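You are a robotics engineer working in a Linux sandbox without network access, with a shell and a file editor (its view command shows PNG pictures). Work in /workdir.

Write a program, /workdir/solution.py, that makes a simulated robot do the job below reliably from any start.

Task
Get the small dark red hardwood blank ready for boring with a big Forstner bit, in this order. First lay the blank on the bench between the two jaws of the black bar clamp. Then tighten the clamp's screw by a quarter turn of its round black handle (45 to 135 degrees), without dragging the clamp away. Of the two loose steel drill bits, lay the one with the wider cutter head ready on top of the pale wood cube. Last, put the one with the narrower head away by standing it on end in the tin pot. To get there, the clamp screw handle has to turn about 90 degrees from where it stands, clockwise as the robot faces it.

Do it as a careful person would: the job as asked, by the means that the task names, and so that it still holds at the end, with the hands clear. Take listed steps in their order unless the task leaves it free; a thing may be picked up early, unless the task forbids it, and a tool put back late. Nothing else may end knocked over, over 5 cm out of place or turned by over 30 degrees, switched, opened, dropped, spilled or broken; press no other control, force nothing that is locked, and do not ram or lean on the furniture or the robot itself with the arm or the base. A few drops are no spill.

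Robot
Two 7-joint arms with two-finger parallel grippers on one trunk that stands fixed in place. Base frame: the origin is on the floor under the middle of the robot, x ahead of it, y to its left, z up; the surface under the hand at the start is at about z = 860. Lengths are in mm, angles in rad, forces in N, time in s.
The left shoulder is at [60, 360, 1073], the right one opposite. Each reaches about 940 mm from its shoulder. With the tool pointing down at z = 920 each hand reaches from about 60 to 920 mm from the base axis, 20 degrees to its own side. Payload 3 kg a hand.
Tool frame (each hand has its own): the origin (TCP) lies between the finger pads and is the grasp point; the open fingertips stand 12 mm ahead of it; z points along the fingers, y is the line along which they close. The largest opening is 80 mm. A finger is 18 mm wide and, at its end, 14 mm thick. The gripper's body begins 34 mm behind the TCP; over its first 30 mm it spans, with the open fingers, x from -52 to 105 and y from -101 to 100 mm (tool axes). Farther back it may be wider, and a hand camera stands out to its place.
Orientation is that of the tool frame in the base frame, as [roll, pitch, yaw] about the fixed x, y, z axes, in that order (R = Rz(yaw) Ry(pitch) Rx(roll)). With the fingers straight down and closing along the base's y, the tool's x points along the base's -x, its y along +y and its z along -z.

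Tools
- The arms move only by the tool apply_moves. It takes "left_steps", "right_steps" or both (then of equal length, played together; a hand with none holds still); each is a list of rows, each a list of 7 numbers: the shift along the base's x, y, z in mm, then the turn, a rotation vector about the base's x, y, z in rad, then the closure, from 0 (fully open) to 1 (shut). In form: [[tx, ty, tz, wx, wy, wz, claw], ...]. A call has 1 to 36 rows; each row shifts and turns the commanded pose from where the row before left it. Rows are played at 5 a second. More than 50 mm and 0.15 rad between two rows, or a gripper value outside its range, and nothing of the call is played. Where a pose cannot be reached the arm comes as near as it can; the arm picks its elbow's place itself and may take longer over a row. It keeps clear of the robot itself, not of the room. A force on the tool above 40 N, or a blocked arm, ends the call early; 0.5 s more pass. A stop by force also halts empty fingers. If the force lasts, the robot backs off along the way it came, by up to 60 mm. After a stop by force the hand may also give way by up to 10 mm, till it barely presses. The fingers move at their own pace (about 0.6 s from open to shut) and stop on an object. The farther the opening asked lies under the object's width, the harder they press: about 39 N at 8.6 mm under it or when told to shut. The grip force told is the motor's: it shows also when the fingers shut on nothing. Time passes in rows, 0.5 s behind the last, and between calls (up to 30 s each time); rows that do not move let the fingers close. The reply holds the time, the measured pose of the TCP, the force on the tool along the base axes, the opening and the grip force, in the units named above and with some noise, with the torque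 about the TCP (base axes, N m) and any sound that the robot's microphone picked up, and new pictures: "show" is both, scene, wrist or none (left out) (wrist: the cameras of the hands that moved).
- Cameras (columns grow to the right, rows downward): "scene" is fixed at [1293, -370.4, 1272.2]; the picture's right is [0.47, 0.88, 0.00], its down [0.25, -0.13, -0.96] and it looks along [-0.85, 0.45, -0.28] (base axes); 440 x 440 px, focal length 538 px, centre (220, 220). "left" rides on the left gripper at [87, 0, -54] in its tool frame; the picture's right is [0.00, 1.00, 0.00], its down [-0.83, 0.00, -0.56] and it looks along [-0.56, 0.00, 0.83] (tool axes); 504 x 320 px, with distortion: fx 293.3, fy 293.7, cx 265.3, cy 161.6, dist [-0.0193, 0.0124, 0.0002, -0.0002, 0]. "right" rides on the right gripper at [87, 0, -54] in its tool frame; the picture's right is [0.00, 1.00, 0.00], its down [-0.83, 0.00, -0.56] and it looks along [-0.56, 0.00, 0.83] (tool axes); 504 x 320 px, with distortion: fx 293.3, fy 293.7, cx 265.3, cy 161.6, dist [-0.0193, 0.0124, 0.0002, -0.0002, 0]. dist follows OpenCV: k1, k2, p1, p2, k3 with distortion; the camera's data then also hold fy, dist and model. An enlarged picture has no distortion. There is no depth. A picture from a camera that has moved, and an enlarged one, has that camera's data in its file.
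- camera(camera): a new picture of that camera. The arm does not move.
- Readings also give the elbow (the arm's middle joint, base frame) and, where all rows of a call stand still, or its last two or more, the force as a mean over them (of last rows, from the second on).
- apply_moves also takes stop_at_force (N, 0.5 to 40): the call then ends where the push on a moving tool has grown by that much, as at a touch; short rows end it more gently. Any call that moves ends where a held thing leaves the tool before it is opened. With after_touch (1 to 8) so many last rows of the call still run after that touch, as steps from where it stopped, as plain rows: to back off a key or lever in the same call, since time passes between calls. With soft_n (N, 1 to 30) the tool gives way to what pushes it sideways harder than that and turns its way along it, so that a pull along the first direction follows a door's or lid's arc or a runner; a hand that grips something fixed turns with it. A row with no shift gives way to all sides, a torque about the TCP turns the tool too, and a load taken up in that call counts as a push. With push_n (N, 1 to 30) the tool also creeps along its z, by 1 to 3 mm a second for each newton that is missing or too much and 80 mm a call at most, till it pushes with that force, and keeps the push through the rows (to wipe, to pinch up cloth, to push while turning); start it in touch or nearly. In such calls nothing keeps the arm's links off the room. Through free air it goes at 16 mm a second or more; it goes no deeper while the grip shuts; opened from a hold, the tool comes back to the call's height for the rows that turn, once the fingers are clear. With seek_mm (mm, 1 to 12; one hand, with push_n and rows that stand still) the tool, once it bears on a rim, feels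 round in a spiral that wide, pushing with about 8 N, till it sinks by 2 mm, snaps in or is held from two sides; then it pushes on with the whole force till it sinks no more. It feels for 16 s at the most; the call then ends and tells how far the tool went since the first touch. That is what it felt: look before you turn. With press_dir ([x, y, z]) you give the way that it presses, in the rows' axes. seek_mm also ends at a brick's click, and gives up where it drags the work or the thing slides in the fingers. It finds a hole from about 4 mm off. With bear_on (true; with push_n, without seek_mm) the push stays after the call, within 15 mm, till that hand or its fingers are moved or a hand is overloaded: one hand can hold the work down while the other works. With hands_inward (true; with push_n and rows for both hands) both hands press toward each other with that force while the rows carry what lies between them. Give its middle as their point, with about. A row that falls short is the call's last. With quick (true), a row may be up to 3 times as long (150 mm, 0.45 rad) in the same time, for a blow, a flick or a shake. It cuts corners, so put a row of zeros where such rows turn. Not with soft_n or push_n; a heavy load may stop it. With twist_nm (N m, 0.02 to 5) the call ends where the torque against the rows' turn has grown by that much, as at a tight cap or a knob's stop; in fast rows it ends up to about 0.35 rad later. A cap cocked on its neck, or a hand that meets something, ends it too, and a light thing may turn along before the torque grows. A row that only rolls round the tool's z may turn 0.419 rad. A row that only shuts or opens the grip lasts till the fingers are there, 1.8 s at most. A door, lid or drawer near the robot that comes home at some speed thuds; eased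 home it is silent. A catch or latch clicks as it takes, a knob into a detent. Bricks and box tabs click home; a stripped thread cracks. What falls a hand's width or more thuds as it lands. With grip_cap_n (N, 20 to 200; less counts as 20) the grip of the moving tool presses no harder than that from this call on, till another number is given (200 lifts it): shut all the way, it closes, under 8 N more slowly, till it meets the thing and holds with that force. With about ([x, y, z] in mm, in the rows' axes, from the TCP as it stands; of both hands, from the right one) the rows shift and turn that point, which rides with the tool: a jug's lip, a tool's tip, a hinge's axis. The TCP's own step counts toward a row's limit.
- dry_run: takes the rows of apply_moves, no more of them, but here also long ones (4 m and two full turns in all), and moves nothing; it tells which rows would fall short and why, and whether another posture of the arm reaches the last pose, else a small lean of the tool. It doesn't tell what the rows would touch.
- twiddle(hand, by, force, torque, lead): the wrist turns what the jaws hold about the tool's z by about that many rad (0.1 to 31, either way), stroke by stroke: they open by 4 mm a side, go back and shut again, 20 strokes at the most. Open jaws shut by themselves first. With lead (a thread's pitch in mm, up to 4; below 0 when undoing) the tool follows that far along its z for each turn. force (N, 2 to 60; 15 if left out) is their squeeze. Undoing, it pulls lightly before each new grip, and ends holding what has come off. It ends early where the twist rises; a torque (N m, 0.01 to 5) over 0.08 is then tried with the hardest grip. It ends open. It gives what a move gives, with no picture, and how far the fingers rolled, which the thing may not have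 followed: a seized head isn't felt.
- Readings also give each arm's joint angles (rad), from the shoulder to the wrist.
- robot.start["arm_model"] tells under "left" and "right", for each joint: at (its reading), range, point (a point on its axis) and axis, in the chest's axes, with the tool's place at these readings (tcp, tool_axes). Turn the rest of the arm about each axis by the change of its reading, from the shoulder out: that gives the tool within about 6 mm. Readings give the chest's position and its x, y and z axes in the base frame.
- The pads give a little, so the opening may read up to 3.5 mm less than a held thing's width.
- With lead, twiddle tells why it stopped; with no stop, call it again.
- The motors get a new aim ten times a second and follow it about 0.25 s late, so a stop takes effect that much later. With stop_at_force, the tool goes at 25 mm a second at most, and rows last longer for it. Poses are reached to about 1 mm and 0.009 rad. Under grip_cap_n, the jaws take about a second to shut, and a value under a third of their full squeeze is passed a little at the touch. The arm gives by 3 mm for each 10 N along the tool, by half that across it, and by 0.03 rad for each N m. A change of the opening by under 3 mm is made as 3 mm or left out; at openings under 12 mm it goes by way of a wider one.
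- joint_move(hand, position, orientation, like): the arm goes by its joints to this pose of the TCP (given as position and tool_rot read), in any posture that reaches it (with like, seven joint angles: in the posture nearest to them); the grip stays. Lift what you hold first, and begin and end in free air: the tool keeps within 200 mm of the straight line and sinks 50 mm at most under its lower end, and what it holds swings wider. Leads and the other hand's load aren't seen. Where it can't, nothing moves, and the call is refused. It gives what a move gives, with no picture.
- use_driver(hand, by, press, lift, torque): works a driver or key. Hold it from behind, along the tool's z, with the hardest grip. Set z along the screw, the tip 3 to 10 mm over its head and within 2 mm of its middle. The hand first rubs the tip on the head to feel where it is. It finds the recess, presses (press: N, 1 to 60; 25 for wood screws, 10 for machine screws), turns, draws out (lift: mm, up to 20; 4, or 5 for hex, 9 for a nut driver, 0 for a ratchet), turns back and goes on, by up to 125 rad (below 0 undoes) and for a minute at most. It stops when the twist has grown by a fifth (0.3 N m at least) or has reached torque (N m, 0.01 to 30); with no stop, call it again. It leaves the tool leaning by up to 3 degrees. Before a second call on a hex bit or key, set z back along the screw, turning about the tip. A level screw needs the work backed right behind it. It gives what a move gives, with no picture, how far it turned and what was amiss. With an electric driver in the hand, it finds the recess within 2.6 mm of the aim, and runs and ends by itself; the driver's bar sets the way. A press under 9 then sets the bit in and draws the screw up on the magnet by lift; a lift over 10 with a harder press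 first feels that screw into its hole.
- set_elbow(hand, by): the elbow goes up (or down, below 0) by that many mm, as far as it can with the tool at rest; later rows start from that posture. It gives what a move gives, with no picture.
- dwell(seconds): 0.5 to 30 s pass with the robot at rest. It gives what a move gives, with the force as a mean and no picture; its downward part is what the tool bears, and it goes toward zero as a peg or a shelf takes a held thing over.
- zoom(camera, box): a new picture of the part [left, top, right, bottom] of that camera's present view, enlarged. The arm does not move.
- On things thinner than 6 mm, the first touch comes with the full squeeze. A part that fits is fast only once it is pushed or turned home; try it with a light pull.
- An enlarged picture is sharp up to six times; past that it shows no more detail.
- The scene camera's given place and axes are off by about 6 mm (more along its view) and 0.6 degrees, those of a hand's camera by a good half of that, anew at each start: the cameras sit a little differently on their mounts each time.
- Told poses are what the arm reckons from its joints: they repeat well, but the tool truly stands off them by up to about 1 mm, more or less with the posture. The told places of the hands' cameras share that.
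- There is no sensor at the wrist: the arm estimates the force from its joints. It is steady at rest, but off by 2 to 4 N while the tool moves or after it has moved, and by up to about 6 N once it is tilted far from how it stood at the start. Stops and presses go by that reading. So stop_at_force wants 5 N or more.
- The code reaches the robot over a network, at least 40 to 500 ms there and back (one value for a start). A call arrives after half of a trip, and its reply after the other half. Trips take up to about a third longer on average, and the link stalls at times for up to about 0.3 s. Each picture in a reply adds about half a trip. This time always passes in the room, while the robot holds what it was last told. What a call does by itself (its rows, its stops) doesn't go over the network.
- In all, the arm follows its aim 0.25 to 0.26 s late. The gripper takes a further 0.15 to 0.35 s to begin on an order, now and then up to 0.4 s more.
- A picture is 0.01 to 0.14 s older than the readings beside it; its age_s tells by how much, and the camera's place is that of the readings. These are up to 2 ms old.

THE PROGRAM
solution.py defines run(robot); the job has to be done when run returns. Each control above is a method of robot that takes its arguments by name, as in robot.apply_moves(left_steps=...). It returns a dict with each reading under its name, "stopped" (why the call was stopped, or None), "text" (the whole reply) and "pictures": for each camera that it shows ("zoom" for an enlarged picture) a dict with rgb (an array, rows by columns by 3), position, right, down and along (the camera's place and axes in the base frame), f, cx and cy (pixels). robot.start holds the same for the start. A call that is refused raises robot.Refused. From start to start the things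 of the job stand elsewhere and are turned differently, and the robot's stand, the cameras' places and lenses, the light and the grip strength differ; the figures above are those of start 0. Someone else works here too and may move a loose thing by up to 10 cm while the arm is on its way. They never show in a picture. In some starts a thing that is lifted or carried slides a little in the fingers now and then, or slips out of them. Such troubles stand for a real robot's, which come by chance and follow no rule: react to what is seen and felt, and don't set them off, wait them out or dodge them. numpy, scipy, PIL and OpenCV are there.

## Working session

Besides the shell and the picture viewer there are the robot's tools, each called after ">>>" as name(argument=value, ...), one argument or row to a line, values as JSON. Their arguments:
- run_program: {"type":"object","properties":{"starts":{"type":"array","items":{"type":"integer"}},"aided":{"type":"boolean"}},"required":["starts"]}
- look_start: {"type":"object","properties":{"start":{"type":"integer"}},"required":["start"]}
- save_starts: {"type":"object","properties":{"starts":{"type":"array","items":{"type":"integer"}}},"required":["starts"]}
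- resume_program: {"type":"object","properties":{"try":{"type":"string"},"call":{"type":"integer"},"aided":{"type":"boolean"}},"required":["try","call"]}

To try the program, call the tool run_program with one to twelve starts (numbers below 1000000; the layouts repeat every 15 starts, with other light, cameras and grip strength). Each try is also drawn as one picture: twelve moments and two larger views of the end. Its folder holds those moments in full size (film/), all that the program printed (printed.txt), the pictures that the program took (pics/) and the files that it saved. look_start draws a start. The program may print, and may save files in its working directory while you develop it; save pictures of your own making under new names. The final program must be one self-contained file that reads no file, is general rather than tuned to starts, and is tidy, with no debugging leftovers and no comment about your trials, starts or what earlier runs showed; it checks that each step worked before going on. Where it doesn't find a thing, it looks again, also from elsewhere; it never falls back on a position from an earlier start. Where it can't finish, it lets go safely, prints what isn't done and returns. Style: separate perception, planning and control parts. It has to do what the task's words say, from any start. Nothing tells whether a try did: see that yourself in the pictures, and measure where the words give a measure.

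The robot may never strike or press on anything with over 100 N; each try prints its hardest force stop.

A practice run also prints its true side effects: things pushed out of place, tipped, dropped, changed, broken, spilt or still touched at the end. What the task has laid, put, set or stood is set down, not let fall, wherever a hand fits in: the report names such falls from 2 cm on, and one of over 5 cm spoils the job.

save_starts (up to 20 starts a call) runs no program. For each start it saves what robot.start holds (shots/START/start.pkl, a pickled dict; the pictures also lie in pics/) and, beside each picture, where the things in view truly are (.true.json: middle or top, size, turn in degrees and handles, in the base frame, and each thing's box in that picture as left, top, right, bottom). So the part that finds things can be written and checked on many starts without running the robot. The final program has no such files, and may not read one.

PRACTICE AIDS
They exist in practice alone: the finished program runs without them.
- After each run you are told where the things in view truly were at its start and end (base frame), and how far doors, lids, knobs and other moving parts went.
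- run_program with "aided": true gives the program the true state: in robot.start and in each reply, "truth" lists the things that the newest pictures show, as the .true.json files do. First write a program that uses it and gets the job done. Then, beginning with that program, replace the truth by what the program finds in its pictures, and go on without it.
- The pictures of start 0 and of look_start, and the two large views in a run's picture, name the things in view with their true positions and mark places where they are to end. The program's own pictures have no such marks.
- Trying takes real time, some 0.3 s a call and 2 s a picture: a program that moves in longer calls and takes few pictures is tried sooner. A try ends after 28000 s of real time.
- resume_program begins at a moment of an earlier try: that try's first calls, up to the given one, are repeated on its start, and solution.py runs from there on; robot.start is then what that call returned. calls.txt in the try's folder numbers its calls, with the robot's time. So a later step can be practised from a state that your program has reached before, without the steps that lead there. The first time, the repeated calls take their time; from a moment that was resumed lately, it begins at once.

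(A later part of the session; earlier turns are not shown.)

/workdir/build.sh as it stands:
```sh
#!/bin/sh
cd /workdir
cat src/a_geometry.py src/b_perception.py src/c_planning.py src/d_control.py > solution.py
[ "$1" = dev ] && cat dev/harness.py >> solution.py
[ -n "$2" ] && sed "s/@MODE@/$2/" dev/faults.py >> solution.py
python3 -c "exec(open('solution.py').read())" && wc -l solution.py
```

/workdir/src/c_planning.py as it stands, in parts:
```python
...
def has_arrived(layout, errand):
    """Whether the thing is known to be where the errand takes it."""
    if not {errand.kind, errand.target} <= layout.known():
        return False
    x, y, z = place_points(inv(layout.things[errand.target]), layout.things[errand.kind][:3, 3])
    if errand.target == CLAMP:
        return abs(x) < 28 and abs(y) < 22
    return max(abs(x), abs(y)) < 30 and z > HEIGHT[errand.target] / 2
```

```bash
cd /workdir && awk '$1>=250' runs/015_start61/trace.txt | cut -c1-130 | grep -v "rated\|touched\|stop " | head -90
```

```text
252 INJECT slip wide bit [ 475. -119. 1000.]
255 Setback: the wide bit has slipped out of the fingers.
255 STAGE recover wide bit
259 STAGE seek wide bit
261 shot 21 right [ 436. -132. 1009.] [ 0.5 -0.4 -0.   2.8 -0.8  0.1 -2.2]
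261   found wide bit [ 515. -106.  938.] 16 err [-1.4 -0.1]
261 STAGE fetch narrow bit
271     best_plan left cost 1.8 [-44.   0.   6.] [ 0.56 -0.   -0.83] w20 o36 0.5s
279 shot 22 left [727.  48. 990.] [ 0.5  0.5 -0.1  1.8 -0.2  0.3 -2.8]
279   found narrow bit [763.  40. 868.] -14 err [0.4 0.7]
279     best_plan left cost 1.8 [-44.   0.   6.] [ 0.56 -0.   -0.83] w20 o36 0.2s
288   seized 18.6
290 INJECT slip narrow bit [721.  50. 945.]
293 Setback: the narrow bit has slipped out of the fingers.
293 STAGE recover narrow bit
299 STAGE survey narrow bit
310 shot 23 right [ 485.  -39. 1201.] [0.  0.1 0.6 1.6 0.1 1.7 0.6]
314 shot 24 right [ 650.  -52. 1094.] [ 0.   0.5  0.7  1.4 -0.5  1.5 -0.8]
318 shot 25 right [ 771.  -47. 1196.] [-0.2  0.6  0.9  1.4 -0.8  0.9 -2.5]
332 shot 26 left [ 630.  189. 1160.] [-0.1  0.1  0.5  1.7 -0.2  1.4  1.8]
337 shot 27 left [ 486.  110. 1200.] [-0.1 -0.1  0.5  1.8  0.1  1.7  0.4]
342 shot 28 left [ 651.  120. 1095.] [-0.   0.4  0.6  1.6 -0.4  1.4 -1. ]
346 shot 29 left [ 771.  158. 1197.] [-0.4  0.4  0.8  1.6 -0.5  0.7 -2.8]
346   found clamp [636. 140. 860.] 2 err [ 1.1 -1.3]
346   found cube [ 517. -105.  860.] 54 err [1.2 1.1]
346   found pot [848. 279. 860.] 0 err [ 0.  -1.1]
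346   found blank [636. 132. 860.] -180 err [-0.1  0. ]
346   found narrow bit [764.  40. 868.] -15 err [-0.2  1. ]
346   press (array([697., 426.]), 90) [690.0, 550.0, 1179.0]
346 STAGE fetch narrow bit
371     best_plan left cost 1.8 [-44.   0.   6.] [ 0.56 -0.   -0.83] w20 o36 0.5s
378 shot 30 left [730.  48. 990.] [ 0.5  0.5 -0.1  1.8 -0.2  0.3 -2.8]
378   found narrow bit [764.  39. 868.] -14 err [0.3 0.3]
378     best_plan left cost 1.8 [-44.   0.   6.] [ 0.56 -0.   -0.83] w20 o36 0.2s
388   seized 18.8
390 STAGE deliver narrow bit
397 shot 31 left [ 792.  221. 1085.] [ 0.6  0.7 -0.6  1.2  0.4  1.3 -0.1]
397   in hand narrow bit [-0.2 -0.1 -3.3] tilt 133 width 18.8
397   found pot [848. 279. 860.] 0 err [ 0.1 -0.8]
397 STAGE put narrow bit
403 shot 32 left [ 848.  280. 1027.] [ 0.1  0.6  0.1  1.7  0.9 -0.1 -0.9]
403   in hand narrow bit [ 0.6 -0.1 -3.1] tilt 178 width 18.8
403     rim_offset 0.5 0.3s
410 STAGE seek narrow bit
416 shot 33 left [ 829.  246. 1056.] [ 0.7  0.7 -0.6  1.3 -0.2  1.  -1.9]
416   found pot [847. 280. 860.] 0 err [-0.9  0.9]
416     detail_in_pot 76 0.0s
416   found narrow bit [847. 280. 911.] 0 err [-9.9  2.9]
416 STAGE inspect narrow bit
416 STAGE seek clamp
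420 shot 34 left [ 611.  108. 1097.] [ 1.2  0.2 -0.7  1.9 -0.5  1.1 -1.4]
420   found clamp [635. 138. 860.] 1 err [ 0.1 -3. ]
420 STAGE seek blank
422 shot 35 left [610. 100. 997.] [ 1.2  0.3 -0.7  2.  -0.5  0.9 -1.3]
422   found blank [635. 132. 860.] 178 err [-0.7 -0.5]
422 STAGE seek wide bit
426 shot 36 left [ 505. -120. 1080.] [ 1.4  0.4 -0.5  1.5 -0.2  1.3 -1.3]
426   found wide bit [ 516. -107.  938.] 16 err [-0.3 -1. ]
426 STAGE finish narrow bit
435 The job is done.
```

```bash
cd /workdir && ./build.sh dev early,late
```

```text
1729 solution.py
```

>>> run_program(
  starts=[64,66,67],
  aided=true,
)

```text
start 64: the program ran to its end; ended at 629 s after 211 calls; force stops 0; side effects: none; picture: runs/016_start64/film.png
truly, at the start (base frame, mm): red hardwood blank middle [655.0, -47.0, 870.0], turned -14.0 degrees; clamp jaws top [635.0, 86.0, 859.0], turned 180.0 degrees; clamp screw handle middle [477.0, 84.0, 874.0], turned to 0.0 degrees (shut 0.0, open 2880.0); 35 mm Forstner bit middle [558.0, -42.0, 872.0], turned -90.0 degrees; marked block top top [515.0, -156.0, 925.0], turned -118.0 degrees; 20 mm Forstner bit middle [763.0, -11.0, 868.0], turned -90.0 degrees; tin pot middle [927.0, 235.0, 910.0], turned 21.0 degrees; speed dial middle [697.0, 439.0, 1284.0], turned to -55.0 degrees (shut -55.0, open 55.0); drill press power switch middle [669.0, 446.0, 1338.0], turned to -14.0 degrees (shut -14.0, open 14.0); Forstner bit middle [690.0, 500.0, 1179.0], turned to 0.0 degrees (shut 0.0, open 360.0); drill quill middle [690.0, 500.0, 1274.0], slid to -0.0 (shut 0.0, open 60.0); drill press lamp switch middle [711.0, 446.0, 1342.0], turned to -14.0 degrees (shut -14.0, open 14.0); drill table middle [689.0,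 507.0, 1000.0], slid to -0.0 (shut -4.0, open 60.0); marked wood block middle [515.0, -156.0, 893.0], turned -118.0 degrees; sanding block middle [515.0, 470.0, 875.0], turned -84.0 degrees; clamp release tab middle [523.0, 137.0, 875.0], turned to -0.0 degrees (shut 0.0, open 7.0)
truly, at the end (base frame, mm): red hardwood blank middle [634.0, 82.0, 870.0], turned 179.0 degrees; clamp jaws top [634.0, 88.0, 859.0], turned -180.0 degrees; clamp screw handle middle [478.0, 85.0, 874.0], turned to 87.1 degrees (shut 0.0, open 2880.0); 35 mm Forstner bit middle [516.0, -157.0, 937.0], turned -42.0 degrees; marked block top top [515.0, -156.0, 925.0], turned -118.0 degrees; tin pot middle [927.0, 235.0, 910.0], turned 21.0 degrees; drill press power switch middle [669.0, 446.0, 1338.0], turned to -14.0 degrees (shut -14.0, open 14.0); Forstner bit middle [690.0, 500.0, 1179.0], turned to 0.0 degrees (shut 0.0, open 360.0); speed dial middle [697.0, 439.0, 1284.0], turned to -55.0 degrees (shut -55.0, open 55.0); drill quill middle [690.0, 500.0, 1274.0], slid to -0.0 (shut 0.0, open 60.0); sanding block middle [515.0, 470.0, 875.0], turned -84.0 degrees; table crank middle [593.0, 635.0, 1017.0], turned to -0.0 degrees (shut -180.0, open 2700.0); drill press lamp switch middle [711.0, 446.0, 1342.0], turned to -14.0 degrees (shut -14.0, open 14.0); drill table middle [689.0, 507.0, 1000.0], slid to -0.0 (shut -4.0, open 60.0); marked wood block middle [515.0, -156.0, 893.0], turned -118.0 degrees; green marker middle [568.0, -257.0, 866.0], turned -118.0 degrees
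truly, parts that move: clamp screw handle turns from 0 (shut) to 2880 (open) degrees: 0 at the start, 0 to 87.1 on the way, 87.1 at the end; speed dial turns from -55 (shut) to 55 (open) degrees: -55 at the start, -55 to -55 on the way, -55 at the end; drill press power switch turns from -14 (shut) to 14 (open) degrees: -14 at the start, -14 to -14 on the way, -14 at the end; Forstner bit turns from 0 (shut) to 360 (open) degrees: 0 at the start, 0 to 0 on the way, 0 at the end; drill quill slides from 0 (shut) to 60 (open) mm: -0 at the start, -0 to -0 on the way, -0 at the end; drill press lamp switch turns from -14 (shut) to 14 (open) degrees: -14 at the start, -14 to -14 on the way, -14 at the end; drill table slides from -4 (shut) to 60 (open) mm: -0 at the start, -0 to -0 on the way, -0 at the end; clamp release tab turns from 0 (shut) to 7 (open) degrees: -0 at the start, -0 to -0 on the way, -0 at the end
 42   found cube [ 514. -150.  860.] 62 err [-1.4  6.3]
 81 INJECT early blank [-16. -80.   0.]
 92 INJECT late blank [-32. -22.   0.]
101 Setback: the fingers met something on their way down.
136 INJECT early clamp [-24.  88.   0.]
142   in hand blank [ 0.9  0.9 -4.8] tilt 1 width 21.6
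154 INJECT late clamp [  2. -39.   0.]
313 INJECT early wide bit [-41.  30.   0.]
326 INJECT late wide bit [-26. -28.   0.]
335 Setback: the fingers met something on their way down.
375 INJECT early cube [ 64. -30.   0.]
384 INJECT late cube [ -7. -25.   0.]
390 Setback: the wide bit did not come to rest at the height of its place.
443   found cube [ 520. -152.  860.] 66 err [5.1 3.6]
472   in hand wide bit [ 2.1  0.3 -8.2] tilt 107 width 33.4
493 INJECT early narrow bit [72.  4.  0.]
506 INJECT late narrow bit [-4. 23.  0.]
516 Setback: the fingers met something on their way down.
553 INJECT early pot [-99.  -0.   0.]
563 INJECT late pot [ 26. -11.   0.]
568 Setback: the bit's end is not in the pot's mouth.
579   in hand narrow bit [ 1.  -0.5 -4.6] tilt 94 width 18.7
582   in hand narrow bit [ 1.2 -0.7 -5.8] tilt 86 width 18.7
588   in hand narrow bit [ 0.6  0.1 -6.2] tilt 155 width 18.7
593   in hand narrow bit [ 0.  -0.1 -6. ] tilt 175 width 18.7
628 The job is done.

start 66: the program ran to its end; ended at 808 s after 285 calls; force stops 0; side effects: none; picture: runs/016_start66/film.png
truly, at the start (base frame, mm): red hardwood blank middle [566.0, -18.0, 870.0], turned -173.0 degrees; clamp jaws top [585.0, 186.0, 859.0], turned 180.0 degrees; clamp screw handle middle [427.0, 184.0, 874.0], turned to 0.0 degrees (shut 0.0, open 2880.0); 35 mm Forstner bit middle [508.0, 58.0, 872.0], turned -90.0 degrees; marked block top top [465.0, -56.0, 925.0], turned -118.0 degrees; 20 mm Forstner bit middle [713.0, 89.0, 868.0], turned -90.0 degrees; tin pot middle [746.0, 342.0, 910.0], turned -41.0 degrees; marked wood block middle [465.0, -56.0, 893.0], turned -118.0 degrees; drill table middle [639.0, 607.0, 1000.0], slid to -0.0 (shut -4.0, open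 60.0); green marker middle [518.0, -157.0, 866.0], turned -118.0 degrees; opener plate middle [577.0, -107.0, 861.0], turned -70.0 degrees; orange marker cap middle [606.0, -73.0, 866.0], turned -169.0 degrees; bar clamp middle [537.0, 216.0, 875.0], turned 180.0 degrees; opener plate middle [663.0, -57.0, 863.0], turned -20.0 degrees; opener plate middle [653.0, -3.0, 863.0], turned 110.0 degrees; sliding jaw middle [499.0, 230.0, 875.0], slid to -0.0 (shut 100.0, open -60.0)
truly, at the end (base frame, mm): red hardwood blank middle [586.0, 210.0, 870.0], turned 0.0 degrees; clamp jaws top [585.0, 186.0, 859.0], turned -180.0 degrees; clamp screw handle middle [427.0, 184.0, 874.0], turned to 0.0 degrees (shut 0.0, open 2880.0); 35 mm Forstner bit middle [508.0, 58.0, 872.0], turned -90.0 degrees; marked block top top [465.0, -56.0, 925.0], turned -118.0 degrees; 20 mm Forstner bit middle [713.0, 89.0, 868.0], turned -90.0 degrees; tin pot middle [746.0, 342.0, 910.0], turned -41.0 degrees; clamp release tab middle [473.0, 238.0, 875.0], turned to -0.0 degrees (shut 0.0, open 7.0); sanding block middle [465.0, 570.0, 875.0], turned -84.0 degrees; sliding jaw middle [499.0, 231.0, 875.0], slid to -0.0 (shut 100.0, open -60.0); drill table middle [639.0, 607.0, 1000.0], slid to -0.0 (shut -4.0, open 60.0); swivel pad middle [528.0, 184.0, 874.0], slid to 0.0 (shut -1.0, open 25.0); green marker middle [518.0, -157.0, 866.0], turned -118.0 degrees
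truly, parts that move: clamp screw handle turns from 0 (shut) to 2880 (open) degrees: 0 at the start, 0 to 0 on the way, 0 at the end; drill table slides from -4 (shut) to 60 (open) mm: -0 at the start, -0 to -0 on the way, -0 at the end; sliding jaw slides from 100 (shut) to -60 (open) mm: -0 at the start, -0 to -0 on the way, -0 at the end; clamp release tab turns from 0 (shut) to 7 (open) degrees: -0 at the start, -0 to -0 on the way, -0 at the end; swivel pad slides from -1 (shut) to 25 (open) mm: 0 at the start, 0 to 0 on the way, 0 at the end
 76 INJECT early blank [ 77. -24.   0.]
 86 INJECT late blank [17. 25.  0.]
 93 Setback: the fingers met something on their way down.
123 INJECT early clamp [49. 59.  0.]
130 Setback: the clamp is not where it was.
158 INJECT late clamp [ 1. 27.  0.]
184 Setback: there is no room to take the blank to its place.
236 Setback: there is no room to take the blank to its place.
289 Setback: there is no room to take the blank to its place.
340 Setback: there is no room to take the blank to its place.
392 Setback: there is no room to take the blank to its place.
443 Setback: there is no room to take the blank to its place.
494 Setback: there is no room to take the blank to its place.
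548 Setback: there is no room to take the blank to its place.
600 Setback: there is no room to take the blank to its place.
654 Setback: there is no room to take the blank to its place.
705 Setback: there is no room to take the blank to its place.
758 Setback: there is no room to take the blank to its place.
808 Setback: there is no room to take the blank to its place.
808 Not done, or not seen to be done: lay the blank between the jaws; turn the clamp's handle; lay the wide bit on the cube; stand the narrow bit in the pot.

start 67: the program ran to its end; ended at 1693 s after 483 calls; force stops 0; side effects: none; picture: runs/016_start67/film.png
truly, at the start (base frame, mm): red hardwood blank middle [635.0, -2.0, 870.0], turned -70.0 degrees; clamp jaws top [635.0, 136.0, 859.0], turned 180.0 degrees; clamp screw handle middle [477.0, 134.0, 874.0], turned to 0.0 degrees (shut 0.0, open 2880.0); 35 mm Forstner bit middle [558.0, 8.0, 872.0], turned -90.0 degrees; marked block top top [488.0, -100.0, 925.0], turned 1.0 degrees; 20 mm Forstner bit middle [763.0, 39.0, 868.0], turned -90.0 degrees; tin pot middle [958.0, -123.0, 910.0], turned -136.0 degrees; sliding jaw middle [549.0, 180.0, 875.0], slid to -0.0 (shut 100.0, open -60.0); clamp release tab middle [523.0, 187.0, 875.0], turned to -0.0 degrees (shut 0.0, open 7.0); bar clamp middle [587.0, 166.0, 875.0], turned 180.0 degrees; swivel pad middle [578.0, 134.0, 874.0], slid to 0.0 (shut -1.0, open 25.0); drill table middle [689.0, 557.0, 1000.0], slid to -0.0 (shut -4.0, open 60.0); sanding block middle [515.0, 520.0, 875.0], turned -84.0 degrees; marked wood block middle [488.0, -100.0, 893.0], turned 1.0 degrees; green marker middle [568.0, -207.0, 866.0], turned -118.0 degrees; opener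 plate middle [627.0, -157.0, 861.0], turned -70.0 degrees
truly, at the end (base frame, mm): red hardwood blank middle [635.0, 133.0, 870.0], turned 178.0 degrees; clamp jaws top [636.0, 139.0, 859.0], turned -179.0 degrees; clamp screw handle middle [480.0, 135.0, 874.0], turned to 92.6 degrees (shut 0.0, open 2880.0); 35 mm Forstner bit middle [507.0, -156.0, 905.0], turned 36.0 degrees; marked block top top [488.0, -100.0, 925.0], turned 1.0 degrees; 20 mm Forstner bit middle [763.0, 39.0, 868.0], turned -90.0 degrees; tin pot middle [958.0, -123.0, 910.0], turned -136.0 degrees; clamp release tab middle [524.0, 190.0, 875.0], turned to -0.0 degrees (shut 0.0, open 7.0); sliding jaw middle [551.0, 183.0, 875.0], slid to 0.7 (shut 100.0, open -60.0); green marker middle [570.0, -208.0, 866.0], turned -119.0 degrees; marked wood block middle [488.0, -100.0, 893.0], turned 1.0 degrees
truly, parts that move: clamp screw handle turns from 0 (shut) to 2880 (open) degrees: 0 at the start, 0 to 92.6 on the way, 92.6 at the end; sliding jaw slides from 100 (shut) to -60 (open) mm: -0 at the start, -0 to 0.9 on the way, 0.7 at the end; clamp release tab turns from 0 (shut) to 7 (open) degrees: -0 at the start, -0 to -0 on the way, -0 at the end; swivel pad slides from -1 (shut) to 25 (open) mm: 0 at the start, 0 to 0.8 on the way, 0.8 at the end; drill table slides from -4 (shut) to 60 (open) mm: -0 at the start, -0 to -0 on the way, -0 at the end
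 78 INJECT early blank [-28.  54.   0.]
 86 INJECT late blank [ 13. -38.   0.]
 98 Setback: the fingers shut to 0 mm instead of 22 mm.
130 INJECT early clamp [-39. -44.   0.]
144 INJECT late clamp [-27.  -0.   0.]
152 Setback: the blank did not come to rest at the height of its place.
268 INJECT early wide bit [22. 46.  0.]
279 INJECT late wide bit [-38.  -0.   0.]
291 Setback: the fingers shut to 0 mm instead of 35 mm.
375 INJECT early cube [ 46. -67.   0.]
381 Setback: the cube is not where it was.
399 INJECT late cube [ 16. -21.   0.]
405   found cube [ 504. -121.  860.] -2 err [ 16.4 -21.5]
490 Setback: the wide bit is nowhere to be seen.
591 Setback: the wide bit is nowhere to be seen.
752 Setback: the wide bit is nowhere to be seen.
847 Setback: the wide bit is nowhere to be seen.
946 Setback: the wide bit is nowhere to be seen.
1110 Setback: the wide bit is nowhere to be seen.
1206 Setback: the wide bit is nowhere to be seen.
1301 Setback: the wide bit is nowhere to be seen.
1465 Setback: the wide bit is nowhere to be seen.
1566 Setback: the wide bit is nowhere to be seen.
1667 Setback: the wide bit is nowhere to be seen.
1693 Not done, or not seen to be done: lay the wide bit on the cube; stand the narrow bit in the pot.
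```

```bash
cd /workdir && python3 - <<'E'
s=open('src/c_planning.py').read()
a="        return abs(x) < 28 and abs(y) < 22\n"
assert a in s
open('src/c_planning.py','w').write(s.replace(a,"        return abs(x) < 28 and -22 < y < 45\n"))
E
./build.sh dev
```

```text
1700 solution.py
```

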